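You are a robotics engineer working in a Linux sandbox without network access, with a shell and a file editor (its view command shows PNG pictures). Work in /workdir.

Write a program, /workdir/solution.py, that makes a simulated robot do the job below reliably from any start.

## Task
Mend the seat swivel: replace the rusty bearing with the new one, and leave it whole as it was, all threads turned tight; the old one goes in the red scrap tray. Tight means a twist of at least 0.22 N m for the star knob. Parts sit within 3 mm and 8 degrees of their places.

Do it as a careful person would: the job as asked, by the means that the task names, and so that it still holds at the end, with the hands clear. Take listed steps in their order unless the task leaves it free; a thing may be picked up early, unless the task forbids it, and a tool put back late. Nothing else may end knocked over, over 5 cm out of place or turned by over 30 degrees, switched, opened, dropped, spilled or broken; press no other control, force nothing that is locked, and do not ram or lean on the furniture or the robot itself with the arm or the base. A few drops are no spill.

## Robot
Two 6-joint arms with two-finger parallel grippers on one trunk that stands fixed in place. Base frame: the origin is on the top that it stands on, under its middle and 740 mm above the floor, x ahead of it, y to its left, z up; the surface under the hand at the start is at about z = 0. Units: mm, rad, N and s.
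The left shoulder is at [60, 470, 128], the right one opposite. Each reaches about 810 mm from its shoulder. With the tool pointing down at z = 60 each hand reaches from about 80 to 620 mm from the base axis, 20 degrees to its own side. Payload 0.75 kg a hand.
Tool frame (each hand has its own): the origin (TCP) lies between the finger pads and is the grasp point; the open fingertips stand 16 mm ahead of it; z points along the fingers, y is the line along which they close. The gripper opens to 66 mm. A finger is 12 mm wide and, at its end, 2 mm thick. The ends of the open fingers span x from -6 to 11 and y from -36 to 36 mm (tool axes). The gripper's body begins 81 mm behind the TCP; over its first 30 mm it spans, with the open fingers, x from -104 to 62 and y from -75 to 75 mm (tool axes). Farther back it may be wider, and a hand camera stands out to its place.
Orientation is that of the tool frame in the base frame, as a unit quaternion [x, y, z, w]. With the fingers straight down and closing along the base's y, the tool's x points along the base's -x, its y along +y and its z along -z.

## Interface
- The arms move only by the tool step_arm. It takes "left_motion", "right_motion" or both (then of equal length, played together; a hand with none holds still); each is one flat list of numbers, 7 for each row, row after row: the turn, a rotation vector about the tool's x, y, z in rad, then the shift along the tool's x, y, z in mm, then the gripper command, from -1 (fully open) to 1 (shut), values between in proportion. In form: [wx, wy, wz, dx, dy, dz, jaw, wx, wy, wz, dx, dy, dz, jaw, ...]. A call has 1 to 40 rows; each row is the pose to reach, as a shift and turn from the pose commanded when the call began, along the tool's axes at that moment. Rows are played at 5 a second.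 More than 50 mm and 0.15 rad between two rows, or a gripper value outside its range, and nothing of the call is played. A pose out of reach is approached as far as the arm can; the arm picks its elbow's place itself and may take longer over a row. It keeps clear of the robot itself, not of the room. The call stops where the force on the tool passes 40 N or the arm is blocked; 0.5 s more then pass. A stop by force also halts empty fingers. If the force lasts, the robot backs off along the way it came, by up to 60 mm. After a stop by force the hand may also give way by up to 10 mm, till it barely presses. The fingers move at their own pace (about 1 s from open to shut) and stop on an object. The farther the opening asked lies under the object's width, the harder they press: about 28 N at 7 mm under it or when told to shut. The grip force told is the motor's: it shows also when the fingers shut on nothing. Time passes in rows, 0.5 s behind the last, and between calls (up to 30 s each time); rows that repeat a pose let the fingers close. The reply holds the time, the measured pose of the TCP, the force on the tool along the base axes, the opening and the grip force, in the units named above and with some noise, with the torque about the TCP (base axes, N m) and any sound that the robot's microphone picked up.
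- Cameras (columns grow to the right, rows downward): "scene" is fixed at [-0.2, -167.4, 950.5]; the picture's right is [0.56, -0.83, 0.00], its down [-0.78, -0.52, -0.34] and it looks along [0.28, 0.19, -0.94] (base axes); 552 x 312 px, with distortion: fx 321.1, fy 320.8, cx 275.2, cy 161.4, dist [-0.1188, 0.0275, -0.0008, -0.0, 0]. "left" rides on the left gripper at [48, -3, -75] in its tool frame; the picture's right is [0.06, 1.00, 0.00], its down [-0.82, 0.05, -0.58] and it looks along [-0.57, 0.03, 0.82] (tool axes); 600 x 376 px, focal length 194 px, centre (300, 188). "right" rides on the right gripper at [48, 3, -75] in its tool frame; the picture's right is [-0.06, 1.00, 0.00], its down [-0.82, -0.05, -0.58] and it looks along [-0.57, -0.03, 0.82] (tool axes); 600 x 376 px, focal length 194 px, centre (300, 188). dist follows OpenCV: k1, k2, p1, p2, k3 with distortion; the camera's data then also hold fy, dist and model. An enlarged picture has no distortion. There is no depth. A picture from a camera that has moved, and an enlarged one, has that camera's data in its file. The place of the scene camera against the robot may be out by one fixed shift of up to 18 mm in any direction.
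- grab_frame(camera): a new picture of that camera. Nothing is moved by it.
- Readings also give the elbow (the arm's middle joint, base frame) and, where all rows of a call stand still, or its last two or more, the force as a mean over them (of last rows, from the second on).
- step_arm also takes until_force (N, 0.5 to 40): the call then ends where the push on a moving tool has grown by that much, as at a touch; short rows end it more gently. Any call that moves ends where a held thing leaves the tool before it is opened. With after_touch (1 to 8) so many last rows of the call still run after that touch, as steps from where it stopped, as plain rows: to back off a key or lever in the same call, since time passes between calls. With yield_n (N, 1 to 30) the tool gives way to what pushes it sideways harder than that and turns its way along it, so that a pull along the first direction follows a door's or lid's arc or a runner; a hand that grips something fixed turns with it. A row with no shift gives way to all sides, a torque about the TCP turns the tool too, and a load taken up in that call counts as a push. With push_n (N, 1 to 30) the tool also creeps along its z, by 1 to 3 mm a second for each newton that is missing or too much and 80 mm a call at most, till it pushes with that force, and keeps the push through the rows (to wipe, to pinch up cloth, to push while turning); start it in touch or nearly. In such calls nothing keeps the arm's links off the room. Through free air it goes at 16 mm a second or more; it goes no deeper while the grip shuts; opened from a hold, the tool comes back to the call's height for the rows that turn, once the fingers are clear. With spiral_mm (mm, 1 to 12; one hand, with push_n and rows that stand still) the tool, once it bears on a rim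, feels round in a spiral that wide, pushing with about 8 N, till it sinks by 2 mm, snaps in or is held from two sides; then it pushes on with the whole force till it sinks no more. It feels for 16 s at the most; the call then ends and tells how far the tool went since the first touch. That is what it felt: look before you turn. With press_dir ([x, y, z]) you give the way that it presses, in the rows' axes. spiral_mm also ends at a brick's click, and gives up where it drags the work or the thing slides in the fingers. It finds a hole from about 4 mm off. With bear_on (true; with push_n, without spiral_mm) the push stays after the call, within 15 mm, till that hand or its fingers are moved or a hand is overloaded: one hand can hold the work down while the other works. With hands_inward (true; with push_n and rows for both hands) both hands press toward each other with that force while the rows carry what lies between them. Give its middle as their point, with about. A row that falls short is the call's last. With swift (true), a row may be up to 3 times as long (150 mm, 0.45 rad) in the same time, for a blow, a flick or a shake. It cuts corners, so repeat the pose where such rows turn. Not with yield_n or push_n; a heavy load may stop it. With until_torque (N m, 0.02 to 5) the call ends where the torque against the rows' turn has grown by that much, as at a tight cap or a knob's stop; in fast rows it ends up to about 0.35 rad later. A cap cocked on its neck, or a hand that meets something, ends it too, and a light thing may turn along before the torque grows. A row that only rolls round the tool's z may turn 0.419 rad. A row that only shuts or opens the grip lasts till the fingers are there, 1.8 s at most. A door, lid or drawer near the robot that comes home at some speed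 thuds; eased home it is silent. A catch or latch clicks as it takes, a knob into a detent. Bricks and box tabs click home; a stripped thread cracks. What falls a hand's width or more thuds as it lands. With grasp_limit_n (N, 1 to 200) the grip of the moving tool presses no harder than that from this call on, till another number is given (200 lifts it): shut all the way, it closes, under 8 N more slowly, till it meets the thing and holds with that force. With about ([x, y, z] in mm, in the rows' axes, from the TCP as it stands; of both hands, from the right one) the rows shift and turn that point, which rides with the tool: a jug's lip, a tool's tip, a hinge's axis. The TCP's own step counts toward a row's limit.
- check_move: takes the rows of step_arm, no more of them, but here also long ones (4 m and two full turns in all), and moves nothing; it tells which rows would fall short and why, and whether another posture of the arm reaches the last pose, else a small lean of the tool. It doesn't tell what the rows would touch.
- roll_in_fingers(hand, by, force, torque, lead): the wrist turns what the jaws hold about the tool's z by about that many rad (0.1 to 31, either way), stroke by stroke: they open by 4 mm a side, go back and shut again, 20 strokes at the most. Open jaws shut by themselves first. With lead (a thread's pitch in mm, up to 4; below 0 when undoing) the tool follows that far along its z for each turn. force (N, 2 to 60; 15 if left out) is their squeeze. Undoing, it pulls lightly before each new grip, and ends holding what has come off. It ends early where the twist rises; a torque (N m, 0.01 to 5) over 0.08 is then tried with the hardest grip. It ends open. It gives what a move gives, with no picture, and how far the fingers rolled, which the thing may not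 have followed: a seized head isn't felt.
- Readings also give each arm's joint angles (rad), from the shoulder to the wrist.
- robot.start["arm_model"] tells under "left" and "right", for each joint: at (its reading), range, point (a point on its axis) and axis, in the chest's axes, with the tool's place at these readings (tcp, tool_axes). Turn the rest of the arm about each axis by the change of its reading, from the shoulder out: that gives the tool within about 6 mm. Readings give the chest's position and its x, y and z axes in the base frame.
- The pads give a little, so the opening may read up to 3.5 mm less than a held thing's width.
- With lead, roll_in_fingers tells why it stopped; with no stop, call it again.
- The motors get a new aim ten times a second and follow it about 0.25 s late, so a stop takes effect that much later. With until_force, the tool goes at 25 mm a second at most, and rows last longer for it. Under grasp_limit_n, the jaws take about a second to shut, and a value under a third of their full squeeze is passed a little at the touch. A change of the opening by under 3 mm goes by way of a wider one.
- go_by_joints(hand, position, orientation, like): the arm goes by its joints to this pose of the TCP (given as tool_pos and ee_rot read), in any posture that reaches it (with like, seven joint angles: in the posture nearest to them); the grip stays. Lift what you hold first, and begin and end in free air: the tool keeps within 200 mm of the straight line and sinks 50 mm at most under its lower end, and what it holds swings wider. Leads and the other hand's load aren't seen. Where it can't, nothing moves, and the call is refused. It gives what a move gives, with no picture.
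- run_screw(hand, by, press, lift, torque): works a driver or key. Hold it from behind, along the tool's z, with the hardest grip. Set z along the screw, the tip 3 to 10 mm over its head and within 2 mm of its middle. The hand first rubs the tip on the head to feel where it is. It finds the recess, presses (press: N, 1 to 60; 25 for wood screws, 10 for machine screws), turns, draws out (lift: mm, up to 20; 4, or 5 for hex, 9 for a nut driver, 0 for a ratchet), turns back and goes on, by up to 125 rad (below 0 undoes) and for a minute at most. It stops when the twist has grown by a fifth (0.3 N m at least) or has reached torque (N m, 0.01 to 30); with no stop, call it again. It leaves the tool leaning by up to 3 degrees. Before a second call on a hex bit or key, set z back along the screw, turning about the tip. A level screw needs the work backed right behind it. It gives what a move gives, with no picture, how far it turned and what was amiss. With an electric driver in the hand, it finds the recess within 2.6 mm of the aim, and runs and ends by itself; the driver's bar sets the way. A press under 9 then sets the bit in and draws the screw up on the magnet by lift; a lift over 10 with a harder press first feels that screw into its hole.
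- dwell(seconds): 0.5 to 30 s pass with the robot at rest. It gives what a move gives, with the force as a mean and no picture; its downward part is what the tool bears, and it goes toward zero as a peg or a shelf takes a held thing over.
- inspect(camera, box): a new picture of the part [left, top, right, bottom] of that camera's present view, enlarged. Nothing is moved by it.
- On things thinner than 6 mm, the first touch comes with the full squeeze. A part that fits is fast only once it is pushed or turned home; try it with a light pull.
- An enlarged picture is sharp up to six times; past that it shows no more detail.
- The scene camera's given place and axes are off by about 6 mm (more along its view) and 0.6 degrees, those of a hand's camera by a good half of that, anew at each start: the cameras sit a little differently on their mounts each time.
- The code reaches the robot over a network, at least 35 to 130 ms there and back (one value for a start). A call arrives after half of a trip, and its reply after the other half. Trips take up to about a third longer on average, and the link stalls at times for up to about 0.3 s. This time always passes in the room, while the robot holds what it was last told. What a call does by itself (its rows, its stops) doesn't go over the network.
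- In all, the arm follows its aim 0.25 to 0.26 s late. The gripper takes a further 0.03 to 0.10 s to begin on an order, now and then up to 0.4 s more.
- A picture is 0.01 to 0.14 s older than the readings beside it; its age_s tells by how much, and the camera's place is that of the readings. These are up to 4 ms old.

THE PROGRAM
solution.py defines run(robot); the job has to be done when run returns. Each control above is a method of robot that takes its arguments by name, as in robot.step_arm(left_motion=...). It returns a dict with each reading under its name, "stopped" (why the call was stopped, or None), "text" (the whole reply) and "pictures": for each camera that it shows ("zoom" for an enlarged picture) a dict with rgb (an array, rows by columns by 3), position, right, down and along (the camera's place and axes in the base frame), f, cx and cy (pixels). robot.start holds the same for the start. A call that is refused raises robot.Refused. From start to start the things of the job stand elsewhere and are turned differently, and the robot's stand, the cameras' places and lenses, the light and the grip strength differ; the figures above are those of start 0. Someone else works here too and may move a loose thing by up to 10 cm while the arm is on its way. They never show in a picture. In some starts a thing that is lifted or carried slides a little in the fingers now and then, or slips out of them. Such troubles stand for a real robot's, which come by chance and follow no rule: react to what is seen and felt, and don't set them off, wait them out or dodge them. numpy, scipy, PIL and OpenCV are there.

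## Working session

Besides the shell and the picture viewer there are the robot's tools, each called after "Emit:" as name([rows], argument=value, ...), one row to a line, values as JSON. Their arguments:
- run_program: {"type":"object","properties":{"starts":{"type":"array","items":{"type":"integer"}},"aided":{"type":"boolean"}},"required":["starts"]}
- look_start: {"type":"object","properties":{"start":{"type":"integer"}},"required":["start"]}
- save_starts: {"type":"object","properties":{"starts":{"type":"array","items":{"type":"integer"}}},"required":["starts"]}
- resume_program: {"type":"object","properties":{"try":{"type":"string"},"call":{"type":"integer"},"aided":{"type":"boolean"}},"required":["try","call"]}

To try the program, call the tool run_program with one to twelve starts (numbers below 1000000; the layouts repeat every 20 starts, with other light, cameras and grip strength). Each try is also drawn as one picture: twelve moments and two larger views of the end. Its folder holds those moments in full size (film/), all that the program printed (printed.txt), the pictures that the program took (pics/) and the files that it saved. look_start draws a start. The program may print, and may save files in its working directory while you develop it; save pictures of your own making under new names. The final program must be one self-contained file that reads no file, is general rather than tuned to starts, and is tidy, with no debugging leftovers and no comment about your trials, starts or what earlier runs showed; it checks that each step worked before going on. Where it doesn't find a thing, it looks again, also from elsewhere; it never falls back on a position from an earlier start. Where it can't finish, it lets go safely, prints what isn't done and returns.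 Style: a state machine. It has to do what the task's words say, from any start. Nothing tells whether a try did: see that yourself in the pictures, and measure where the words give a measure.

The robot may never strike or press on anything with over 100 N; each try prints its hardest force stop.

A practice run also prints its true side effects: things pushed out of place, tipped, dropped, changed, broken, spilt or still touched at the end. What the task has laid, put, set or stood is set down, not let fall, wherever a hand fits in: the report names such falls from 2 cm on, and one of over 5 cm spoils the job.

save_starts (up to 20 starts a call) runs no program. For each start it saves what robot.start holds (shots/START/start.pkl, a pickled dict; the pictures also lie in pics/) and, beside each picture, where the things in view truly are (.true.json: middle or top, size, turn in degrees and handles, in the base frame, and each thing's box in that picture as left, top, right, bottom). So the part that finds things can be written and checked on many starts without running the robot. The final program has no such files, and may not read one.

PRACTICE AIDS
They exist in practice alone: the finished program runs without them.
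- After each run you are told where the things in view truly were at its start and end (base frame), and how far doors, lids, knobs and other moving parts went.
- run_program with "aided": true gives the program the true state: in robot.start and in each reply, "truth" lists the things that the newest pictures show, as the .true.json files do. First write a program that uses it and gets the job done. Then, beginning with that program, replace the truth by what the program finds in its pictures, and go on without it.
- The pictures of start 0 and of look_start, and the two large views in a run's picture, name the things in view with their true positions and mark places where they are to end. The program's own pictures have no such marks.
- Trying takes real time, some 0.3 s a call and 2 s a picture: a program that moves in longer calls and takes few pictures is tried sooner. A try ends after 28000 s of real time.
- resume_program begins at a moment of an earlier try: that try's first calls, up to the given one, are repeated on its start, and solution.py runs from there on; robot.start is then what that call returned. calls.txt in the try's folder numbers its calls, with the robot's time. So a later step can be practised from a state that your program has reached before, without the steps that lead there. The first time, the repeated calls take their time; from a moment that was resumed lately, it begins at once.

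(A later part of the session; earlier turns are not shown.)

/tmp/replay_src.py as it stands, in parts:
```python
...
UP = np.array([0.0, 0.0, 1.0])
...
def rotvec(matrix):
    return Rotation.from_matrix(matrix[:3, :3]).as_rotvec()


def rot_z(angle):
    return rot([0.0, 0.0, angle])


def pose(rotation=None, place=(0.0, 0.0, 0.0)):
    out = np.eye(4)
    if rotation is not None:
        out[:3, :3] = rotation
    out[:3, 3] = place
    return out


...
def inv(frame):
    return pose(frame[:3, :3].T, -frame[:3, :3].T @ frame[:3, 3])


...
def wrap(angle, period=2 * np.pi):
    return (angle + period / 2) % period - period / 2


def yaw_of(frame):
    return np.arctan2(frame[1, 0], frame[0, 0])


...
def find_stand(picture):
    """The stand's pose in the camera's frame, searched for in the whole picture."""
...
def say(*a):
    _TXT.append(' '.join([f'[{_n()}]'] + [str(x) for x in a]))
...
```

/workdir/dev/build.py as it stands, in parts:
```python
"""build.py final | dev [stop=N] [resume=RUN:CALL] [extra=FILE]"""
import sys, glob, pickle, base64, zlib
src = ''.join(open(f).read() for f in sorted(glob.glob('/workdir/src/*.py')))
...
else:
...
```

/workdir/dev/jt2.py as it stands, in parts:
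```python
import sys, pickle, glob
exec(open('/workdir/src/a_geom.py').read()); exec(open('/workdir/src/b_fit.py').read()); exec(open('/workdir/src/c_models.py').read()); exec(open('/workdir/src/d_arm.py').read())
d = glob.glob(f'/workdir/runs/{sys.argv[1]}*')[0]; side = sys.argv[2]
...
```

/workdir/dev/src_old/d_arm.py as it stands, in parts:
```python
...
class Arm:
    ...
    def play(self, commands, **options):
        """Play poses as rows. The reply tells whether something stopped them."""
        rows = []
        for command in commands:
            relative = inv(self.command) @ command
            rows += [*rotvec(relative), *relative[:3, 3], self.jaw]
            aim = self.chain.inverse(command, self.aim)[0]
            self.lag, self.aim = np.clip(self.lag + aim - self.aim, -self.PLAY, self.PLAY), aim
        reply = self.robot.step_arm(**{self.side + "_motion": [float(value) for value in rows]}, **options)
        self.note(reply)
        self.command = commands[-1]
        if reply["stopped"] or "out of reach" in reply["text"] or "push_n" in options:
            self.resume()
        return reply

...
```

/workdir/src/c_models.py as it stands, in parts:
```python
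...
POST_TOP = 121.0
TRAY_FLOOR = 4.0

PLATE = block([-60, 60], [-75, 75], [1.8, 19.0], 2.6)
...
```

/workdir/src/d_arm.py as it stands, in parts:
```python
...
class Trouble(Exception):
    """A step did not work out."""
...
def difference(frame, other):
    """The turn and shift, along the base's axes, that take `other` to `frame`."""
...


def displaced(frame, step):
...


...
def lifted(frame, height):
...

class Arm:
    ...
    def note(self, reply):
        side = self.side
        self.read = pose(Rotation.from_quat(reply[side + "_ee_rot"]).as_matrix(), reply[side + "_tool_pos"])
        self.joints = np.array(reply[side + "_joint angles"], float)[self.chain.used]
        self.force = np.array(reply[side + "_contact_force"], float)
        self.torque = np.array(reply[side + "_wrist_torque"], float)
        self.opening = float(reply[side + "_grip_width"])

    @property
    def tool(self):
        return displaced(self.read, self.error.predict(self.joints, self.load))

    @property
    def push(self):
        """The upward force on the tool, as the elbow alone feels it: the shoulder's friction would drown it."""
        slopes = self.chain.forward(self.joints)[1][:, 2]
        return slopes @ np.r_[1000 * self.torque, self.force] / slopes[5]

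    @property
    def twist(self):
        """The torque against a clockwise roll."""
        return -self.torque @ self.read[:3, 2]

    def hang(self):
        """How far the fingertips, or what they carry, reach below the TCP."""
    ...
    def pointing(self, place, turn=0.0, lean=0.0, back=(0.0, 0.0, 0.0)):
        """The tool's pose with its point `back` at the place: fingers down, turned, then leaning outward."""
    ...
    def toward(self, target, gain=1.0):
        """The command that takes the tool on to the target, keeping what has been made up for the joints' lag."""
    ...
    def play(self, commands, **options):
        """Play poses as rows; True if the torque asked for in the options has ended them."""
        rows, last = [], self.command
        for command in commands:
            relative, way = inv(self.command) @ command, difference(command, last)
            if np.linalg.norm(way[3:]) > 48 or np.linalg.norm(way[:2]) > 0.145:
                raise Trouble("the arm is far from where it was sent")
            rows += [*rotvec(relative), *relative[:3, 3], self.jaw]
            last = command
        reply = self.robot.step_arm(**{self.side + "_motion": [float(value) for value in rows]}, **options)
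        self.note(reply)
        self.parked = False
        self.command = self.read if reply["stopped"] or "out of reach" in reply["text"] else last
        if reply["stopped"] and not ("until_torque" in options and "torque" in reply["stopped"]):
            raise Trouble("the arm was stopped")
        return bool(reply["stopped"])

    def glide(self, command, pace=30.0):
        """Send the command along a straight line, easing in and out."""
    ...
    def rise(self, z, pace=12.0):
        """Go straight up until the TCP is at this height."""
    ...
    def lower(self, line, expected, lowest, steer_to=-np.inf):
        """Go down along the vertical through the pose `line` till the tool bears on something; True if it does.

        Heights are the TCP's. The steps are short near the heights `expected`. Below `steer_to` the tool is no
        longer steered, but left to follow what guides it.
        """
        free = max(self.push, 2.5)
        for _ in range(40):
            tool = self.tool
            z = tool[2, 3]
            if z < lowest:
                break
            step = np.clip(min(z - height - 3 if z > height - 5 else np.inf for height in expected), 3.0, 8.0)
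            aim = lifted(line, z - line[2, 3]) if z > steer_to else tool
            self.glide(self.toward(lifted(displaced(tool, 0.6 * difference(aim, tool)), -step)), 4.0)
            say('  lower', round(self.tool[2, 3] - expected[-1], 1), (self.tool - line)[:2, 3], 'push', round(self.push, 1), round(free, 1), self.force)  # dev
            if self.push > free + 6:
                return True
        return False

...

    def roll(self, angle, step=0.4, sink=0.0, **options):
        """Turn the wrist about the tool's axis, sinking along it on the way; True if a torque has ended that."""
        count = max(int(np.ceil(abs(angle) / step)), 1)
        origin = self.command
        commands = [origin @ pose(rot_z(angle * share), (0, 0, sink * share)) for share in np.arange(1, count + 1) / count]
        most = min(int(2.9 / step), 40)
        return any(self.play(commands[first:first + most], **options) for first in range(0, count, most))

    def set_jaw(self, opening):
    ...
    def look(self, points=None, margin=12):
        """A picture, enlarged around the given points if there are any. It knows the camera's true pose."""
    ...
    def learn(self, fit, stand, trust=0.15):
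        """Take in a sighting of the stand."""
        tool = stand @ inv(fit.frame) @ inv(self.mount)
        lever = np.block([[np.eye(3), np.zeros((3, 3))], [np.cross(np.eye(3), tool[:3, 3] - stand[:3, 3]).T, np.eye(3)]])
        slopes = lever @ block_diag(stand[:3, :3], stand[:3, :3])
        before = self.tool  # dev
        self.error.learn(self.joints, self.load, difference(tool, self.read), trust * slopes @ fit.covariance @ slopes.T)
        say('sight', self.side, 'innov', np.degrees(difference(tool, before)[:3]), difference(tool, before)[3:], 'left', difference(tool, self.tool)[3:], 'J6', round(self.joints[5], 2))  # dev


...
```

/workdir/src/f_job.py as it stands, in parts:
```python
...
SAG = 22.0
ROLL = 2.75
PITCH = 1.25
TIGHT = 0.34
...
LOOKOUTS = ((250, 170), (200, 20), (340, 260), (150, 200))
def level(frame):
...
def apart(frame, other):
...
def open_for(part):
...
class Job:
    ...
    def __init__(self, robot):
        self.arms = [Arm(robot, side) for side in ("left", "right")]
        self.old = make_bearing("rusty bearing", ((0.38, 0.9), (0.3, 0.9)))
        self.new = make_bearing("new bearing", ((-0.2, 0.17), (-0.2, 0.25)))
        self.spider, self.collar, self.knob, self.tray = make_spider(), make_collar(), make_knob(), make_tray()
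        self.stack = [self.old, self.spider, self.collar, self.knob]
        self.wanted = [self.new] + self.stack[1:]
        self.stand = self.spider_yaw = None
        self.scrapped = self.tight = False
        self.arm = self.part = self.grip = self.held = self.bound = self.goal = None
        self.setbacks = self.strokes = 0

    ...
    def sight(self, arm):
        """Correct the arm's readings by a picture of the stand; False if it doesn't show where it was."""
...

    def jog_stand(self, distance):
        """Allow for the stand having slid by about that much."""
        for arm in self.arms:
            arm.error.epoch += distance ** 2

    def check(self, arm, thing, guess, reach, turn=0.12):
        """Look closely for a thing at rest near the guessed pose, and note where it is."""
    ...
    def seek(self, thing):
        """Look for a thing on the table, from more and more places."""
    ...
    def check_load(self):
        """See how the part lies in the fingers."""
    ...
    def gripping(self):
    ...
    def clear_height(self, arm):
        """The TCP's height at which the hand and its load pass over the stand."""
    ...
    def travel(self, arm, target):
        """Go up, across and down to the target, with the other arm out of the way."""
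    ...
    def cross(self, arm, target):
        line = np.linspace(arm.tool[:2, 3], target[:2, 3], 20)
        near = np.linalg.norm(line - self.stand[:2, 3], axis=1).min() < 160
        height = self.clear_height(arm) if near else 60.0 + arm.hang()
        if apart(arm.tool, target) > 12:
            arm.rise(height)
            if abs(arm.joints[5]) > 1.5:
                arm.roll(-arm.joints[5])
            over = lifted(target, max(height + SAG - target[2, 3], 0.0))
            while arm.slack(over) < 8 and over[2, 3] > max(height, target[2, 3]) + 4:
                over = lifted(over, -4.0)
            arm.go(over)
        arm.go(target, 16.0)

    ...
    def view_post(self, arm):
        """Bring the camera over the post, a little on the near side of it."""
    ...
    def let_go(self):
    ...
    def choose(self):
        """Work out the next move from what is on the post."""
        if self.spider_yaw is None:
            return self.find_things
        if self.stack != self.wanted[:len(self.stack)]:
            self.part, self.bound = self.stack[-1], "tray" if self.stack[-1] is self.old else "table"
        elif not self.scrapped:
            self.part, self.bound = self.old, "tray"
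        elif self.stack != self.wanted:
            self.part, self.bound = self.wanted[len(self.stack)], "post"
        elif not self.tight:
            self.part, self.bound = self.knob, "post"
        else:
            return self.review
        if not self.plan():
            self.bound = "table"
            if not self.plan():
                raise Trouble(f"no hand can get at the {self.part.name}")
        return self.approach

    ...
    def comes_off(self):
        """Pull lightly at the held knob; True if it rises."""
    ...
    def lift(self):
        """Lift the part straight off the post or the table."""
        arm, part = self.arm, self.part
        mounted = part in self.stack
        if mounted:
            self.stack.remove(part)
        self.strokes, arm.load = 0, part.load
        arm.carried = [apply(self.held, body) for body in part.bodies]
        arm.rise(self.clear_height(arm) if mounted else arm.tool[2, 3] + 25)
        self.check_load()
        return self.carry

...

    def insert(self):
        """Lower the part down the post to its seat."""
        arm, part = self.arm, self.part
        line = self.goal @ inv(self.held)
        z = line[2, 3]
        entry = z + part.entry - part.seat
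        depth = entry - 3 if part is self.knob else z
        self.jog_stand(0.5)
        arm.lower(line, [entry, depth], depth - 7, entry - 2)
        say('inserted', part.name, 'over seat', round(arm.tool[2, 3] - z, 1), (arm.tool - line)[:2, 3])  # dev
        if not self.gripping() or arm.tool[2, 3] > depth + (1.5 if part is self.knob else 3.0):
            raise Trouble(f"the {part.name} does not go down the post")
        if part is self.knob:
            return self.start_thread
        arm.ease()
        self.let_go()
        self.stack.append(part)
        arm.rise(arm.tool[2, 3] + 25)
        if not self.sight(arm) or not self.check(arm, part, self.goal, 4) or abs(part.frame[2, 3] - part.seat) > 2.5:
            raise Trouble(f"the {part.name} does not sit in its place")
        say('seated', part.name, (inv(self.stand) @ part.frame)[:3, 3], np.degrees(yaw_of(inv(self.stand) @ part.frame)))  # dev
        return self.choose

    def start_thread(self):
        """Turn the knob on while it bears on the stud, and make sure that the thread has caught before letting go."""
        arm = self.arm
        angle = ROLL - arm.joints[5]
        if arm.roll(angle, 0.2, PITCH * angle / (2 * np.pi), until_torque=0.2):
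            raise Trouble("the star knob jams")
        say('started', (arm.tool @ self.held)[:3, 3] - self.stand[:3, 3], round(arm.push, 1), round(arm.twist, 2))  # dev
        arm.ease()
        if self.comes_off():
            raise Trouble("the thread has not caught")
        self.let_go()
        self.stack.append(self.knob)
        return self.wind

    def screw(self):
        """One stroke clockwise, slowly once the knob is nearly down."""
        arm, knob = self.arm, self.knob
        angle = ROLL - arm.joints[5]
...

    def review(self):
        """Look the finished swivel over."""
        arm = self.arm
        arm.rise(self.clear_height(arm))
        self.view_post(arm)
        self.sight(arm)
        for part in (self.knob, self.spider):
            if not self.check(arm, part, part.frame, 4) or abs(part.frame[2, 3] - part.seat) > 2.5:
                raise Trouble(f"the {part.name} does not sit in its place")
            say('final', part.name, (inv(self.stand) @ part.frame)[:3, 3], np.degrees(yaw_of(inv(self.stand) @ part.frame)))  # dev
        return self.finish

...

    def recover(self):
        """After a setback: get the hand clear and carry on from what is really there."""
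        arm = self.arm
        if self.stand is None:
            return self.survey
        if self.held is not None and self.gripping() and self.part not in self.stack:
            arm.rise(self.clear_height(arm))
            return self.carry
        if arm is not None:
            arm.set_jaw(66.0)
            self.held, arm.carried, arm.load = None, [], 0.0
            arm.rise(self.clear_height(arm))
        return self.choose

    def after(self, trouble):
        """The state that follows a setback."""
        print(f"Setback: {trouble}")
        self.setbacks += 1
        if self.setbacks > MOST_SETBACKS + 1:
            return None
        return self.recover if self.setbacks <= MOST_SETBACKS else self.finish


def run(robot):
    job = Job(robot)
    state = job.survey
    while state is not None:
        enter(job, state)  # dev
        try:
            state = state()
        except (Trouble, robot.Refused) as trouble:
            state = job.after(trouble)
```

```bash
cd /workdir && python - <<'EOF'
p='/workdir/src/d_arm.py'; s=open(p).read()
s=s.replace('''    @property
    def twist(self):''','''    @property
    def rolled(self):
        """How far the wrist is rolled clockwise from the middle of its range."""
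        return self.joints[5] * np.sign(self.chain.axes[5] @ self.chain.tool[:3, 2])

    @property
    def twist(self):''')
a=s.index("        rows, last = [], self.command"); b=s.index("        reply = self.robot.step_arm")
s=s[:a]+'''        rows = []
        for command in commands:
            relative = inv(self.command) @ command
            rows += [*rotvec(relative), *relative[:3, 3], self.jaw]
'''+s[b:]
s=s.replace('''in reply["text"] else last''','''in reply["text"] else commands[-1]''')
a=s.index("        free = max(self.push, 2.5)"); b=s.index("    def roll(self")
s=s[:a]+'''        heights, forces = [self.tool[2, 3]], [self.force[2]]
        while heights[-1] > lowest and len(heights) < 40:
            tool, z = self.tool, heights[-1]
            step = np.clip(min(z - height - 3 if z > height - 5 else np.inf for height in expected), 3.0, 8.0)
            aim = lifted(line, z - line[2, 3]) if z > steer_to else tool
            self.glide(self.toward(lifted(displaced(tool, 0.6 * difference(aim, tool)), -step)), 4.0)
            heights.append(self.tool[2, 3])
            forces.append(self.force[2])
            pressing = forces[-1] - np.clip(np.percentile(forces, 30), -1.0, 3.5)
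            say('  lower', round(self.tool[2, 3] - expected[-1], 1), (self.tool - line)[:2, 3], 'push', round(self.push, 1), round(pressing, 1), self.force)  # dev
            if pressing > 9 or pressing > 3.5 and len(heights) > 2 and heights[-3] - heights[-1] < 1.2:
                return True
        return False

    def ease(self):
        """Take the push off what the tool bears on."""
        self.glide(lifted(self.command, 4.0))
        say('  eased', round(self.push, 1), self.force, round(self.tool[2, 3], 1))  # dev

'''+s[b:]
s=s.replace("'J6', round(self.joints[5], 2))","'J6', round(self.rolled, 2))")
open(p,'w').write(s)

p='/workdir/src/f_job.py'; s=open(p).read()
s=s.replace("arm.joints[5]","arm.rolled").replace("ROLL = 2.75","ROLL = 2.8")
s=s.replace("self.scrapped = self.tight = False","self.scrapped = self.tight = self.askew = False")
s=s.replace("self.setbacks = self.strokes = 0","self.setbacks = self.fumbles = self.strokes = 0")
s=s.replace("if self.stack != self.wanted[:len(self.stack)]:","if self.askew or self.stack != self.wanted[:len(self.stack)]:")
s=s.replace('''        self.strokes, arm.load = 0, part.load
''','''        self.askew, self.strokes, self.fumbles, arm.load = False, 0, 0, part.load
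''')
a=s.index("    def insert(self):"); b=s.index("    def review(self):")
s=s[:a]+'''    def insert(self):
        """Lower the part down the post to its seat, or the knob onto the start of the thread."""
        arm, part = self.arm, self.part
        line = self.goal @ inv(self.held)
        entry = line[2, 3] + part.entry - part.seat
        rest = THREAD_START if part is self.knob else part.seat
        depth = line[2, 3] + rest - part.seat
        self.jog_stand(0.5)
        arm.lower(line, [entry, depth], depth - 7, entry - 2)
        if abs(arm.tool[2, 3] - depth) > 1.2:
            self.check_load()
        part.frame = level(arm.tool @ self.held)
        say('inserted', part.name, 'over rest', round(part.frame[2, 3] - rest, 1), (arm.tool - line)[:2, 3])  # dev
        if not self.gripping() or part.frame[2, 3] > rest + 1.8:
            raise Trouble(f"the {part.name} does not go down the post")
        self.stack.append(part)
        if part is self.knob:
            return self.screw
        arm.ease()
        self.let_go()
        arm.rise(arm.tool[2, 3] + 25)
        if not self.sight(arm) or not self.check(arm, part, self.goal, 4) or abs(part.frame[2, 3] - part.seat) > 2.5:
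            raise Trouble(f"the {part.name} does not sit in its place")
        say('seated', part.name, (inv(self.stand) @ part.frame)[:3, 3], np.degrees(yaw_of(inv(self.stand) @ part.frame)))  # dev
        return self.choose

    def screw(self):
        """One stroke clockwise, slowly near the end; near the start a pull tells whether the thread has caught."""
        arm, knob = self.arm, self.knob
        z = knob.frame[2, 3]
        starting, ending = z > THREAD_START - 1.0, z < knob.seat + 2.8
        if starting and self.strokes:
            arm.glide(lifted(arm.command, -4.0))
        angle = ROLL - arm.rolled
        if arm.roll(angle, 0.07 if ending else 0.25, PITCH * angle / (2 * np.pi), until_torque=0.15):
            if ending:
                return self.tighten
            self.askew = True
            raise Trouble("the star knob jams")
        say('stroke', round(arm.tool[2, 3], 1), round(arm.push, 1), round(arm.twist, 2))  # dev
        if starting:
            arm.ease()
            if self.comes_off():
                self.stack.remove(knob)
                raise Trouble("the thread has not caught")
        self.let_go()
        return self.wind

    def tighten(self):
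        """Turn on in small steps until the twist is well over what counts as tight."""
        arm = self.arm
        for _ in range(30):
            say('  tighten', round(arm.rolled, 3), round(arm.twist, 3), round(rotvec(inv(arm.read) @ arm.command)[2], 3))  # dev
            if arm.twist >= TIGHT or arm.rolled > ROLL + 0.1:
                break
            arm.roll(0.03)
        self.tight = arm.twist >= TIGHT
        self.let_go()
        return self.choose if self.tight else self.wind

'''+s[b:]
a=s.index("    def recover(self):"); b=s.index("    def after(self")
s=s[:a]+'''    def recover(self):
        """After a setback: try again with what is still in the fingers, or else get the hand clear."""
        arm, part = self.arm, self.part
        if self.stand is None:
            return self.survey
        if part is None:
            return self.choose
        if self.held is not None and self.gripping() and part not in self.stack:
            self.fumbles += 1
            if self.fumbles > 2:
                self.bound = "table"
            arm.rise(self.clear_height(arm) if apart(arm.tool, self.stand) < 160 else 50 + arm.hang())
            return self.carry
        if self.held is not None:
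            self.let_go()
        arm.set_jaw(open_for(part))
        arm.rise(self.clear_height(arm))
        return self.take_stock

    def take_stock(self):
        """See where the stand is, and whether the part last handled is on the post."""
        arm, part = self.arm, self.part
        if part in self.stack:
            self.stack.remove(part)
        self.view_post(arm)
        if not self.sight(arm):
            self.relocate_stand(arm)
            self.view_post(arm)
            self.sight(arm)
        last = part.frame
        for z in np.arange(part.seat + 3, part.entry + 5, 9.0):
            if self.check(arm, part, pose(last[:3, :3], self.stand[:3, 3] + z * UP), 6, part.period / 2):
                if apart(part.frame, self.stand) < 5:
                    self.stack.append(part)
                    self.askew |= part is not self.knob and part.frame[2, 3] > part.seat + 2.5
                    return self.choose
        self.askew, part.frame = False, pose(last[:3, :3], last[:3, 3] * [1, 1, 0])
        self.seek(part)
        return self.choose

'''+s[b:]
s=s.replace('''    def jog_stand(self''','''    def relocate_stand(self, arm):
        """Search for the stand anew."""
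        for x, y in LOOKOUTS:
            self.travel(arm, arm.pointing(np.array([x, arm.sign * y, 260.0]), lean=0.14))
            picture = arm.look()
            fit = find_stand(picture)
            if fit.found:
                seen = picture.camera @ fit.frame
                moved = pose(rot_z(yaw_of(self.stand) + wrap(yaw_of(seen) - yaw_of(self.stand), np.pi)), seen[:3, 3] * [1, 1, 0])
                for part in self.stack:
                    part.frame = moved @ inv(self.stand) @ part.frame
                self.stand = moved
                self.jog_stand(8.0)
                return
        raise Trouble("the stand is not to be seen")

    def jog_stand(self''')
open(p,'w').write(s)
p='/workdir/src/c_models.py'; s=open(p).read()
s=s.replace("TRAY_FLOOR = 4.0\n","THREAD_START = 117.7\nTRAY_FLOOR = 4.0\n")
open(p,'w').write(s)
EOF
grep -n "push" src/*.py | grep -v "# dev"; python dev/build.py dev stop=5
```

```text
src/d_arm.py:149:    def push(self):
src/d_arm.py:264:        """Take the push off what the tool bears on."""
src/f_job.py:375:            if arm.push < -8:
1590 lines
```

Emit:
run_program(starts=[1,2,3,5,6,7,8,9,10,11,13,17])

```text
start 1: the program ran to its end; ended at 787 s after 582 calls; force stops 1, the hardest at 40 N; side effects: none; picture: runs/011_start1/film.png
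truly, at the start (base frame, mm): new bearing middle [434.0, 145.0, 8.0], turned -83.0 degrees; seat spider middle [349.0, -11.0, 86.0], turned -90.0 degrees; brass collar middle [349.0, -11.0, 105.0], turned -90.0 degrees; star knob middle [349.0, -12.0, 121.0], turned -90.0 degrees; rusty bearing middle [349.0, -11.0, 64.0], turned -90.0 degrees; scrap top [368.0, -249.0, 4.0], turned -93.0 degrees; swivel stand middle [349.0, -11.0, 60.0], turned -90.0 degrees; red scrap tray middle [368.0, -249.0, 15.0], turned -93.0 degrees; leaflet middle [639.0, 8.0, 133.0], turned -89.0 degrees
truly, at the end (base frame, mm): new bearing middle [349.0, -12.0, 64.0], turned -78.0 degrees; seat spider middle [349.0, -11.0, 86.0], turned -90.0 degrees; brass collar middle [349.0, -11.0, 105.0], turned -55.0 degrees; star knob middle [348.0, -11.0, 121.0], turned 125.0 degrees; rusty bearing middle [367.0, -249.0, 12.0], turned -111.0 degrees; scrap top [369.0, -252.0, 4.0], turned -93.0 degrees; yellow duster middle [278.0, 478.0, 25.0], its own corners [[383.0, 517.0, 5.0], [330.0, 433.0, 29.0], [223.0, 416.0, 39.0], [223.0, 545.0, 61.0]], 21% lying open; red scrap tray middle [369.0, -252.0, 15.0], turned -93.0 degrees; cloth tub middle [389.0, 474.0, 40.0], turned -90.0 degrees; green cloth middle [478.0, 483.0, 34.0], its own corners [[509.0, 480.0, 5.0], [454.0, 398.0, 7.0], [545.0, 405.0, 53.0], [494.0, 580.0, 62.0]], 26% lying open; swivel stand middle [349.0, -12.0, 60.0], turned -90.0 degrees; orange t-shirt middle [407.0, -629.0, 44.0], its own corners (two of the hem, then the upper outer ends) [[414.0, -723.0, 3.0], [388.0, -618.0, 2.0], [533.0, -709.0, 12.0], [347.0, -697.0, 1.0]], the middle of its top edge [438.0, -519.0, 4.0], 12% lying open
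[248] Setback: the arm was stopped
[374] Setback: the arm was stopped
[391] Setback: the arm was stopped
[582] The swivel is mended.
[582] real 967 cpu 38 sim 786.7 pics 144

start 2: the program ran to its end; ended at 247 s after 183 calls; force stops 0; side effects: sw spider is still touched; picture: runs/011_start2/film.png
truly, at the start (base frame, mm): new bearing middle [216.0, 119.0, 8.0], turned 134.0 degrees; seat spider middle [349.0, -11.0, 86.0], turned -90.0 degrees; brass collar middle [349.0, -11.0, 105.0], turned -90.0 degrees; star knob middle [349.0, -12.0, 121.0], turned -90.0 degrees; rusty bearing middle [349.0, -11.0, 64.0], turned -90.0 degrees; scrap top [334.0, -232.0, 4.0], turned -107.0 degrees; swivel stand middle [349.0, -11.0, 60.0], turned -90.0 degrees; red scrap tray middle [334.0, -232.0, 15.0], turned -107.0 degrees; leaflet middle [616.0, 7.0, 133.0], turned -89.0 degrees
truly, at the end (base frame, mm): new bearing middle [216.0, 119.0, 8.0], turned 134.0 degrees; seat spider middle [347.0, -17.0, 151.0], turned -91.0 degrees; brass collar middle [169.0, -72.0, 5.0], turned -80.0 degrees; star knob middle [210.0, -153.0, 12.0], turned -48.0 degrees; rusty bearing middle [349.0, -14.0, 64.0], turned -91.0 degrees; scrap top [334.0, -232.0, 4.0], turned -107.0 degrees; swivel stand middle [349.0, -14.0, 60.0], turned -91.0 degrees; red scrap tray middle [334.0, -232.0, 15.0], turned -107.0 degrees; yellow duster middle [278.0, 478.0, 25.0], its own corners [[383.0, 517.0, 5.0], [330.0, 433.0, 29.0], [223.0, 416.0, 39.0], [223.0, 545.0, 61.0]], 21% lying open; leaflet middle [616.0, 7.0, 133.0], turned -89.0 degrees; cloth tub middle [389.0, 474.0, 40.0], turned -90.0 degrees; green cloth middle [478.0, 483.0, 34.0], its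 own corners [[509.0, 480.0, 5.0], [454.0, 398.0, 7.0], [545.0, 405.0, 53.0], [494.0, 580.0, 62.0]], 26% lying open
[183] Setback: there is no room for the spider
[183] Setback: there is no room for the spider
[183] Setback: there is no room for the spider
[183] Setback: there is no room for the spider
[183] Setback: there is no room for the spider
[183] Setback: there is no room for the spider
[183] real 352 cpu 17 sim 247.1 pics 43

start 3: the program ran to its end; ended at 812 s after 540 calls; force stops 0; side effects: none; picture: runs/011_start3/film.png
truly, at the start (base frame, mm): new bearing middle [429.0, 223.0, 8.0], turned -4.0 degrees; seat spider middle [349.0, -11.0, 86.0], turned -90.0 degrees; brass collar middle [349.0, -11.0, 105.0], turned -90.0 degrees; star knob middle [349.0, -12.0, 121.0], turned -90.0 degrees; rusty bearing middle [349.0, -11.0, 64.0], turned -90.0 degrees; scrap top [316.0, -256.0, 4.0], turned -65.0 degrees; red scrap tray middle [316.0, -256.0, 15.0], turned -65.0 degrees; swivel stand middle [349.0, -11.0, 60.0], turned -90.0 degrees; leaflet middle [631.0, 23.0, 133.0], turned -88.0 degrees; yellow duster middle [278.0, 478.0, 25.0], its own corners [[383.0, 517.0, 5.0], [330.0, 433.0, 29.0], [223.0, 416.0, 39.0], [223.0, 545.0, 61.0]], 21% lying open; cloth tub middle [389.0, 474.0, 40.0], turned -90.0 degrees
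truly, at the end (base frame, mm): new bearing middle [349.0, -12.0, 64.0], turned -29.0 degrees; seat spider middle [349.0, -10.0, 86.0], turned -90.0 degrees; brass collar middle [349.0, -10.0, 105.0], turned -69.0 degrees; star knob middle [348.0, -10.0, 121.0], turned 129.0 degrees; rusty bearing middle [314.0, -254.0, 12.0], turned -106.0 degrees; scrap top [316.0, -256.0, 4.0], turned -65.0 degrees; red scrap tray middle [316.0, -256.0, 15.0], turned -65.0 degrees; yellow duster middle [278.0, 478.0, 25.0], its own corners [[383.0, 517.0, 5.0], [330.0, 433.0, 29.0], [223.0, 416.0, 39.0], [223.0, 545.0, 61.0]], 21% lying open; cloth tub middle [389.0, 474.0, 40.0], turned -90.0 degrees; green cloth middle [478.0, 483.0, 34.0], its own corners [[509.0, 480.0, 5.0], [454.0, 398.0, 7.0], [545.0, 405.0, 53.0], [494.0, 580.0, 62.0]], 26% lying open; swivel stand middle [349.0, -11.0, 60.0], turned -90.0 degrees; orange t-shirt middle [407.0, -629.0, 44.0], its own corners (two of the hem, then the upper outer ends) [[414.0, -723.0, 3.0], [388.0, -618.0, 2.0], [533.0, -709.0, 12.0], [347.0, -697.0, 1.0]], the middle of its top edge [438.0, -519.0, 4.0], 12% lying open
[540] The swivel is mended.
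[540] real 990 cpu 39 sim 811.8 pics 112

start 5: the program ran to its end; ended at 732 s after 516 calls; force stops 0; side effects: none; picture: runs/011_start5/film.png
truly, at the start (base frame, mm): new bearing middle [384.0, 144.0, 8.0], turned 165.0 degrees; seat spider middle [349.0, -11.0, 86.0], turned -90.0 degrees; brass collar middle [349.0, -11.0, 105.0], turned -90.0 degrees; star knob middle [349.0, -12.0, 121.0], turned -90.0 degrees; rusty bearing middle [349.0, -11.0, 64.0], turned -90.0 degrees; scrap top [325.0, -257.0, 4.0], turned -110.0 degrees; red scrap tray middle [325.0, -257.0, 15.0], turned -110.0 degrees; swivel stand middle [349.0, -11.0, 60.0], turned -90.0 degrees; leaflet middle [633.0, 6.0, 133.0], turned -87.0 degrees
truly, at the end (base frame, mm): new bearing middle [349.0, -11.0, 64.0], turned 151.0 degrees; seat spider middle [349.0, -11.0, 86.0], turned -90.0 degrees; brass collar middle [349.0, -10.0, 105.0], turned -74.0 degrees; star knob middle [350.0, -10.0, 121.0], turned 54.0 degrees; rusty bearing middle [322.0, -256.0, 12.0], turned -166.0 degrees; scrap top [325.0, -257.0, 4.0], turned -110.0 degrees; red scrap tray middle [325.0, -257.0, 15.0], turned -110.0 degrees; yellow duster middle [278.0, 478.0, 25.0], its own corners [[383.0, 517.0, 5.0], [330.0, 433.0, 29.0], [223.0, 416.0, 39.0], [223.0, 545.0, 61.0]], 21% lying open; cloth tub middle [389.0, 474.0, 40.0], turned -90.0 degrees; green cloth middle [478.0, 483.0, 34.0], its own corners [[509.0, 480.0, 5.0], [454.0, 398.0, 7.0], [545.0, 405.0, 53.0], [494.0, 580.0, 62.0]], 26% lying open; swivel stand middle [349.0, -11.0, 60.0], turned -90.0 degrees; orange t-shirt middle [407.0, -629.0, 44.0], its own corners (two of the hem, then the upper outer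 ends) [[414.0, -723.0, 3.0], [388.0, -618.0, 2.0], [533.0, -709.0, 12.0], [347.0, -697.0, 1.0]], the middle of its top edge [438.0, -519.0, 4.0], 12% lying open
[516] The swivel is mended.
[516] real 922 cpu 35 sim 731.9 pics 106

start 6: the program ran to its end; ended at 746 s after 505 calls; force stops 0; side effects: none; picture: runs/011_start6/film.png
truly, at the start (base frame, mm): new bearing middle [363.0, 293.0, 8.0], turned -117.0 degrees; seat spider middle [349.0, -11.0, 86.0], turned -90.0 degrees; brass collar middle [349.0, -11.0, 105.0], turned -90.0 degrees; star knob middle [349.0, -12.0, 121.0], turned -90.0 degrees; rusty bearing middle [349.0, -11.0, 64.0], turned -90.0 degrees; scrap top [330.0, -266.0, 4.0], turned -102.0 degrees; swivel stand middle [349.0, -11.0, 60.0], turned -90.0 degrees; red scrap tray middle [330.0, -266.0, 15.0], turned -102.0 degrees; leaflet middle [617.0, -23.0, 133.0], turned -87.0 degrees
truly, at the end (base frame, mm): new bearing middle [350.0, -11.0, 64.0], turned -144.0 degrees; seat spider middle [350.0, -11.0, 86.0], turned -90.0 degrees; brass collar middle [350.0, -10.0, 105.0], turned -101.0 degrees; star knob middle [348.0, -10.0, 121.0], turned 126.0 degrees; rusty bearing middle [329.0, -264.0, 12.0], turned -140.0 degrees; scrap top [331.0, -266.0, 4.0], turned -102.0 degrees; red scrap tray middle [331.0, -266.0, 15.0], turned -102.0 degrees; yellow duster middle [278.0, 478.0, 25.0], its own corners [[383.0, 517.0, 5.0], [331.0, 433.0, 29.0], [223.0, 416.0, 39.0], [223.0, 545.0, 61.0]], 21% lying open; cloth tub middle [389.0, 474.0, 40.0], turned -90.0 degrees; green cloth middle [478.0, 483.0, 34.0], its own corners [[509.0, 479.0, 5.0], [455.0, 398.0, 7.0], [545.0, 405.0, 53.0], [495.0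, 580.0, 62.0]], 26% lying open; swivel stand middle [349.0, -11.0, 60.0], turned -90.0 degrees; orange t-shirt middle [406.0, -629.0, 44.0], its own corners (two of the hem, then the upper outer ends) [[414.0, -723.0, 3.0], [388.0, -619.0, 2.0], [533.0, -710.0, 12.0], [347.0, -697.0, 1.0]], the middle of its top edge [438.0, -519.0, 4.0], 12% lying open
[505] The swivel is mended.
[505] real 952 cpu 34 sim 745.5 pics 102

start 7: the program ran to its end; ended at 483 s after 434 calls; force stops 0; side effects: none; picture: runs/011_start7/film.png
truly, at the start (base frame, mm): new bearing middle [356.0, 173.0, 8.0], turned -56.0 degrees; seat spider middle [349.0, -11.0, 86.0], turned -90.0 degrees; brass collar middle [349.0, -11.0, 105.0], turned -90.0 degrees; star knob middle [349.0, -12.0, 121.0], turned -90.0 degrees; rusty bearing middle [349.0, -11.0, 64.0], turned -90.0 degrees; scrap top [384.0, -261.0, 4.0], turned -60.0 degrees; red scrap tray middle [384.0, -261.0, 15.0], turned -60.0 degrees; swivel stand middle [349.0, -11.0, 60.0], turned -90.0 degrees; leaflet middle [619.0, -30.0, 133.0], turned -85.0 degrees; yellow duster middle [278.0, 478.0, 25.0], its own corners [[383.0, 517.0, 5.0], [330.0, 433.0, 29.0], [223.0, 416.0, 39.0], [223.0, 545.0, 61.0]], 21% lying open; cloth tub middle [389.0, 474.0, 40.0], turned -90.0 degrees
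truly, at the end (base frame, mm): new bearing middle [356.0, 173.0, 8.0], turned -56.0 degrees; seat spider middle [347.0, -11.0, 86.0], turned -89.0 degrees; brass collar middle [347.0, -12.0, 105.0], turned -89.0 degrees; star knob middle [87.0, 164.0, 18.0], turned -163.0 degrees; rusty bearing middle [347.0, -11.0, 64.0], turned -89.0 degrees; scrap top [384.0, -261.0, 4.0], turned -60.0 degrees; red scrap tray middle [384.0, -261.0, 15.0], turned -60.0 degrees; swivel stand middle [348.0, -11.0, 60.0], turned -89.0 degrees; yellow duster middle [278.0, 478.0, 25.0], its own corners [[383.0, 517.0, 5.0], [330.0, 433.0, 29.0], [223.0, 416.0, 39.0], [223.0, 545.0, 61.0]], 21% lying open; cloth tub middle [389.0, 474.0, 40.0], turned -90.0 degrees; orange t-shirt middle [407.0, -629.0, 44.0], its own corners (two of the hem, then the upper outer ends) [[414.0, -723.0, 3.0], [388.0, -618.0, 2.0], [533.0, -709.0, 12.0], [347.0, -697.0, 1.0]], the middle of its top edge [438.0, -519.0, 4.0], 12% lying open
[78] Setback: the fingers have missed the star knob
[155] Setback: the star knob is not to be seen on the post
[227] Setback: the star knob is not to be seen
[297] Setback: the star knob is not to be seen
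[369] Setback: the star knob is not to be seen
[434] Setback: the star knob is not to be seen
[434] real 646 cpu 40 sim 481.9 pics 181

start 8: the program ran to its end; ended at 717 s after 510 calls; force stops 0; side effects: none; picture: runs/011_start8/film.png
truly, at the start (base frame, mm): new bearing middle [385.0, 183.0, 8.0], turned -11.0 degrees; seat spider middle [349.0, 39.0, 86.0], turned -90.0 degrees; brass collar middle [349.0, 39.0, 105.0], turned -90.0 degrees; star knob middle [349.0, 38.0, 121.0], turned -90.0 degrees; rusty bearing middle [349.0, 39.0, 64.0], turned -90.0 degrees; scrap top [318.0, -246.0, 4.0], turned -62.0 degrees; swivel stand middle [349.0, 39.0, 60.0], turned -90.0 degrees; red scrap tray middle [318.0, -246.0, 15.0], turned -62.0 degrees; leaflet middle [629.0, 14.0, 133.0], turned -91.0 degrees
truly, at the end (base frame, mm): new bearing middle [349.0, 40.0, 64.0], turned -24.0 degrees; seat spider middle [348.0, 41.0, 86.0], turned -90.0 degrees; brass collar middle [348.0, 40.0, 105.0], turned -79.0 degrees; star knob middle [349.0, 39.0, 121.0], turned -49.0 degrees; rusty bearing middle [326.0, -249.0, 12.0], turned -109.0 degrees; scrap top [317.0, -247.0, 4.0], turned -62.0 degrees; red scrap tray middle [317.0, -247.0, 15.0], turned -62.0 degrees; yellow duster middle [278.0, 528.0, 25.0], its own corners [[382.0, 567.0, 5.0], [330.0, 483.0, 29.0], [223.0, 466.0, 39.0], [223.0, 595.0, 61.0]], 21% lying open; cloth tub middle [389.0, 524.0, 40.0], turned -90.0 degrees; orange t-shirt middle [407.0, -579.0, 44.0], its own corners (two of the hem, then the upper outer ends) [[414.0, -673.0, 3.0], [388.0, -568.0, 2.0], [533.0, -659.0, 12.0], [347.0, -647.0, 1.0]], the middle of its top edge [438.0, -469.0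, 4.0], 12% lying open; swivel stand middle [348.0, 40.0, 60.0], turned -90.0 degrees; green cloth middle [478.0, 533.0, 34.0], its own corners [[509.0, 530.0, 5.0], [454.0, 448.0, 7.0], [545.0, 455.0, 53.0], [494.0, 630.0, 62.0]], 26% lying open
[510] The swivel is mended.
[510] real 951 cpu 36 sim 717.0 pics 110

start 9: the program ran to its end; ended at 259 s after 206 calls; force stops 0; side effects: sw spider is still touched; picture: runs/011_start9/film.png
truly, at the start (base frame, mm): new bearing middle [239.0, 138.0, 8.0], turned -140.0 degrees; seat spider middle [349.0, -11.0, 86.0], turned -90.0 degrees; brass collar middle [349.0, -11.0, 105.0], turned -90.0 degrees; star knob middle [349.0, -12.0, 121.0], turned -90.0 degrees; rusty bearing middle [349.0, -11.0, 64.0], turned -90.0 degrees; scrap top [318.0, -282.0, 4.0], turned -109.0 degrees; red scrap tray middle [318.0, -282.0, 15.0], turned -109.0 degrees; swivel stand middle [349.0, -11.0, 60.0], turned -90.0 degrees; leaflet middle [624.0, 12.0, 133.0], turned -92.0 degrees
truly, at the end (base frame, mm): new bearing middle [239.0, 138.0, 8.0], turned -140.0 degrees; seat spider middle [349.0, -14.0, 149.0], turned -87.0 degrees; brass collar middle [235.0, -38.0, 5.0], turned -102.0 degrees; star knob middle [223.0, -166.0, 12.0], turned -79.0 degrees; rusty bearing middle [349.0, -11.0, 64.0], turned -90.0 degrees; scrap top [318.0, -282.0, 4.0], turned -109.0 degrees; swivel stand middle [349.0, -11.0, 60.0], turned -90.0 degrees; yellow duster middle [278.0, 478.0, 25.0], its own corners [[383.0, 517.0, 5.0], [331.0, 433.0, 29.0], [223.0, 416.0, 39.0], [223.0, 545.0, 61.0]], 21% lying open; leaflet middle [624.0, 12.0, 133.0], turned -92.0 degrees; red scrap tray middle [318.0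, -282.0, 15.0], turned -109.0 degrees; cloth tub middle [389.0, 474.0, 40.0], turned -90.0 degrees; green cloth middle [478.0, 483.0, 34.0], its own corners [[509.0, 479.0, 5.0], [455.0, 398.0, 7.0], [545.0, 405.0, 53.0], [495.0, 580.0, 62.0]], 26% lying open
[159] Setback: the arm was stopped
[206] Setback: there is no room for the spider
[206] Setback: there is no room for the spider
[206] Setback: there is no room for the spider
[206] Setback: there is no room for the spider
[206] Setback: there is no room for the spider
[206] real 386 cpu 19 sim 258.6 pics 60

start 10: the program ran to its end; ended at 692 s after 489 calls; force stops 0; side effects: none; picture: runs/011_start10/film.png
truly, at the start (base frame, mm): new bearing middle [278.0, 287.0, 8.0], turned 125.0 degrees; seat spider middle [349.0, 39.0, 86.0], turned -90.0 degrees; brass collar middle [349.0, 39.0, 105.0], turned -90.0 degrees; star knob middle [349.0, 38.0, 121.0], turned -90.0 degrees; rusty bearing middle [349.0, 39.0, 64.0], turned -90.0 degrees; scrap top [317.0, -230.0, 4.0], turned -79.0 degrees; swivel stand middle [349.0, 39.0, 60.0], turned -90.0 degrees; red scrap tray middle [317.0, -230.0, 15.0], turned -79.0 degrees; leaflet middle [629.0, 45.0, 133.0], turned -96.0 degrees
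truly, at the end (base frame, mm): new bearing middle [350.0, 39.0, 64.0], turned 108.0 degrees; seat spider middle [350.0, 39.0, 86.0], turned -90.0 degrees; brass collar middle [349.0, 38.0, 105.0], turned -75.0 degrees; star knob middle [350.0, 39.0, 121.0], turned 18.0 degrees; rusty bearing middle [321.0, -234.0, 12.0], turned -106.0 degrees; scrap top [320.0, -235.0, 4.0], turned -79.0 degrees; red scrap tray middle [320.0, -235.0, 15.0], turned -79.0 degrees; yellow duster middle [278.0, 528.0, 25.0], its own corners [[383.0, 567.0, 5.0], [331.0, 483.0, 29.0], [223.0, 466.0, 39.0], [223.0, 595.0, 61.0]], 21% lying open; cloth tub middle [389.0, 524.0, 40.0], turned -90.0 degrees; swivel stand middle [349.0, 39.0, 60.0], turned -90.0 degrees; orange t-shirt middle [406.0, -579.0, 44.0], its own corners (two of the hem, then the upper outer ends) [[414.0, -673.0, 3.0], [388.0, -569.0, 2.0], [533.0, -660.0, 12.0], [347.0, -647.0, 1.0]], the middle of its top edge [438.0, -469.0, 4.0], 12% lying open; green cloth middle [478.0, 533.0, 34.0], its own corners [[509.0, 529.0, 5.0], [455.0, 448.0, 7.0], [545.0, 455.0, 53.0], [495.0, 630.0, 62.0]], 26% lying open
[489] The swivel is mended.
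[489] real 917 cpu 35 sim 691.5 pics 106

start 11: the program ran to its end; ended at 38 s after 48 calls; force stops 0; side effects: none; picture: runs/011_start11/film.png
truly, at the start (base frame, mm): new bearing middle [246.0, 164.0, 8.0], turned -126.0 degrees; seat spider middle [349.0, -11.0, 86.0], turned -90.0 degrees; brass collar middle [349.0, -11.0, 105.0], turned -90.0 degrees; star knob middle [349.0, -12.0, 121.0], turned -90.0 degrees; rusty bearing middle [349.0, -11.0, 64.0], turned -90.0 degrees; scrap top [382.0, -239.0, 4.0], turned -74.0 degrees; swivel stand middle [349.0, -11.0, 60.0], turned -90.0 degrees; red scrap tray middle [382.0, -239.0, 15.0], turned -74.0 degrees; leaflet middle [622.0, -9.0, 133.0], turned -91.0 degrees
truly, at the end (base frame, mm): new bearing middle [246.0, 164.0, 8.0], turned -126.0 degrees; seat spider middle [349.0, -11.0, 86.0], turned -90.0 degrees; brass collar middle [349.0, -11.0, 105.0], turned -90.0 degrees; star knob middle [349.0, -12.0, 121.0], turned -90.0 degrees; rusty bearing middle [349.0, -11.0, 64.0], turned -90.0 degrees; scrap top [382.0, -239.0, 4.0], turned -74.0 degrees; swivel stand middle [349.0, -11.0, 60.0], turned -90.0 degrees; red scrap tray middle [382.0, -239.0, 15.0], turned -74.0 degrees; yellow duster middle [278.0, 478.0, 25.0], its own corners [[383.0, 517.0, 5.0], [330.0, 433.0, 29.0], [223.0, 416.0, 39.0], [223.0, 545.0, 61.0]], 21% lying open; leaflet middle [622.0, -9.0, 133.0], turned -91.0 degrees; cloth tub middle [389.0, 474.0, 40.0], turned -90.0 degrees; green cloth middle [478.0, 483.0, 34.0], its own corners [[509.0, 480.0, 5.0], [454.0, 398.0, 7.0], [545.0, 405.0, 53.0], [494.0, 580.0, 62.0]], 26% lying open
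[13] Setback: the spider is not to be seen
[20] Setback: the spider is not to be seen
[27] Setback: the spider is not to be seen
[34] Setback: the spider is not to be seen
[41] Setback: the spider is not to be seen
[48] Setback: the spider is not to be seen
[48] real 86 cpu 27 sim 37.7 pics 39

start 13: the program ran to its end; ended at 753 s after 539 calls; force stops 0; side effects: none; picture: runs/011_start13/film.png
truly, at the start (base frame, mm): new bearing middle [338.0, 290.0, 8.0], turned 170.0 degrees; seat spider middle [349.0, 39.0, 86.0], turned -90.0 degrees; brass collar middle [349.0, 39.0, 105.0], turned -90.0 degrees; star knob middle [349.0, 38.0, 121.0], turned -90.0 degrees; rusty bearing middle [349.0, 39.0, 64.0], turned -90.0 degrees; scrap top [336.0, -190.0, 4.0], turned -87.0 degrees; swivel stand middle [349.0, 39.0, 60.0], turned -90.0 degrees; red scrap tray middle [336.0, -190.0, 15.0], turned -87.0 degrees; leaflet middle [625.0, 29.0, 133.0], turned -84.0 degrees; yellow duster middle [278.0, 528.0, 25.0], its own corners [[382.0, 567.0, 5.0], [330.0, 483.0, 29.0], [223.0, 466.0, 39.0], [223.0, 595.0, 61.0]], 21% lying open; cloth tub middle [389.0, 524.0, 40.0], turned -90.0 degrees; green cloth middle [478.0, 533.0, 34.0], its own corners [[509.0, 530.0, 5.0], [454.0, 448.0, 7.0], [545.0, 455.0, 53.0], [494.0, 630.0, 62.0]], 26% lying open
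truly, at the end (base frame, mm): new bearing middle [350.0, 40.0, 64.0], turned 146.0 degrees; seat spider middle [351.0, 41.0, 86.0], turned -88.0 degrees; brass collar middle [350.0, 40.0, 105.0], turned -77.0 degrees; star knob middle [350.0, 42.0, 121.0], turned 87.0 degrees; rusty bearing middle [337.0, -192.0, 12.0], turned -133.0 degrees; scrap top [336.0, -190.0, 4.0], turned -87.0 degrees; red scrap tray middle [336.0, -190.0, 15.0], turned -87.0 degrees; yellow duster middle [278.0, 528.0, 25.0], its own corners [[382.0, 567.0, 5.0], [330.0, 483.0, 29.0], [223.0, 466.0, 39.0], [223.0, 595.0, 61.0]], 21% lying open; cloth tub middle [389.0, 524.0, 40.0], turned -90.0 degrees; swivel stand middle [350.0, 41.0, 60.0], turned -89.0 degrees; orange t-shirt middle [407.0, -579.0, 44.0], its own corners (two of the hem, then the upper outer ends) [[414.0, -673.0, 3.0], [388.0, -568.0, 2.0], [533.0, -659.0, 12.0], [347.0, -647.0, 1.0]], the middle of its top edge [438.0, -469.0, 4.0], 12% lying open; green cloth middle [478.0, 533.0, 34.0], its own corners [[509.0, 530.0, 5.0], [454.0, 448.0, 7.0], [545.0, 455.0, 53.0], [494.0, 630.0, 62.0]], 26% lying open
[539] The swivel is mended.
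[539] real 956 cpu 42 sim 753.0 pics 118

start 17: the program ran to its end; ended at 736 s after 529 calls; force stops 0; side effects: none; picture: runs/011_start17/film.png
truly, at the start (base frame, mm): new bearing middle [380.0, 110.0, 8.0], turned 98.0 degrees; seat spider middle [349.0, -11.0, 86.0], turned -90.0 degrees; brass collar middle [349.0, -11.0, 105.0], turned -90.0 degrees; star knob middle [349.0, -12.0, 121.0], turned -90.0 degrees; rusty bearing middle [349.0, -11.0, 64.0], turned -90.0 degrees; scrap top [371.0, -252.0, 4.0], turned -76.0 degrees; swivel stand middle [349.0, -11.0, 60.0], turned -90.0 degrees; red scrap tray middle [371.0, -252.0, 15.0], turned -76.0 degrees; leaflet middle [637.0, 17.0, 133.0], turned -94.0 degrees
truly, at the end (base frame, mm): new bearing middle [349.0, -12.0, 64.0], turned 82.0 degrees; seat spider middle [349.0, -12.0, 86.0], turned -90.0 degrees; brass collar middle [349.0, -11.0, 105.0], turned -101.0 degrees; star knob middle [349.0, -11.0, 121.0], turned 57.0 degrees; rusty bearing middle [372.0, -254.0, 12.0], turned -171.0 degrees; scrap top [371.0, -252.0, 4.0], turned -76.0 degrees; yellow duster middle [278.0, 478.0, 25.0], its own corners [[383.0, 517.0, 5.0], [331.0, 433.0, 29.0], [223.0, 416.0, 39.0], [223.0, 545.0, 61.0]], 21% lying open; red scrap tray middle [371.0, -252.0, 15.0], turned -76.0 degrees; cloth tub middle [389.0, 474.0, 40.0], turned -90.0 degrees; green cloth middle [478.0, 483.0, 34.0], its own corners [[509.0, 479.0, 5.0], [455.0, 398.0, 7.0], [545.0, 405.0, 53.0], [495.0, 580.0, 62.0]], 26% lying open; swivel stand middle [349.0, -12.0, 60.0], turned -90.0 degrees; orange t-shirt middle [406.0, -629.0, 44.0], its own corners (two of the hem, then the upper outer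 ends) [[414.0, -723.0, 3.0], [388.0, -619.0, 2.0], [533.0, -710.0, 12.0], [347.0, -697.0, 1.0]], the middle of its top edge [438.0, -519.0, 4.0], 12% lying open
[380] Setback: the arm was stopped
[529] The swivel is mended.
[529] real 924 cpu 39 sim 735.9 pics 117
```

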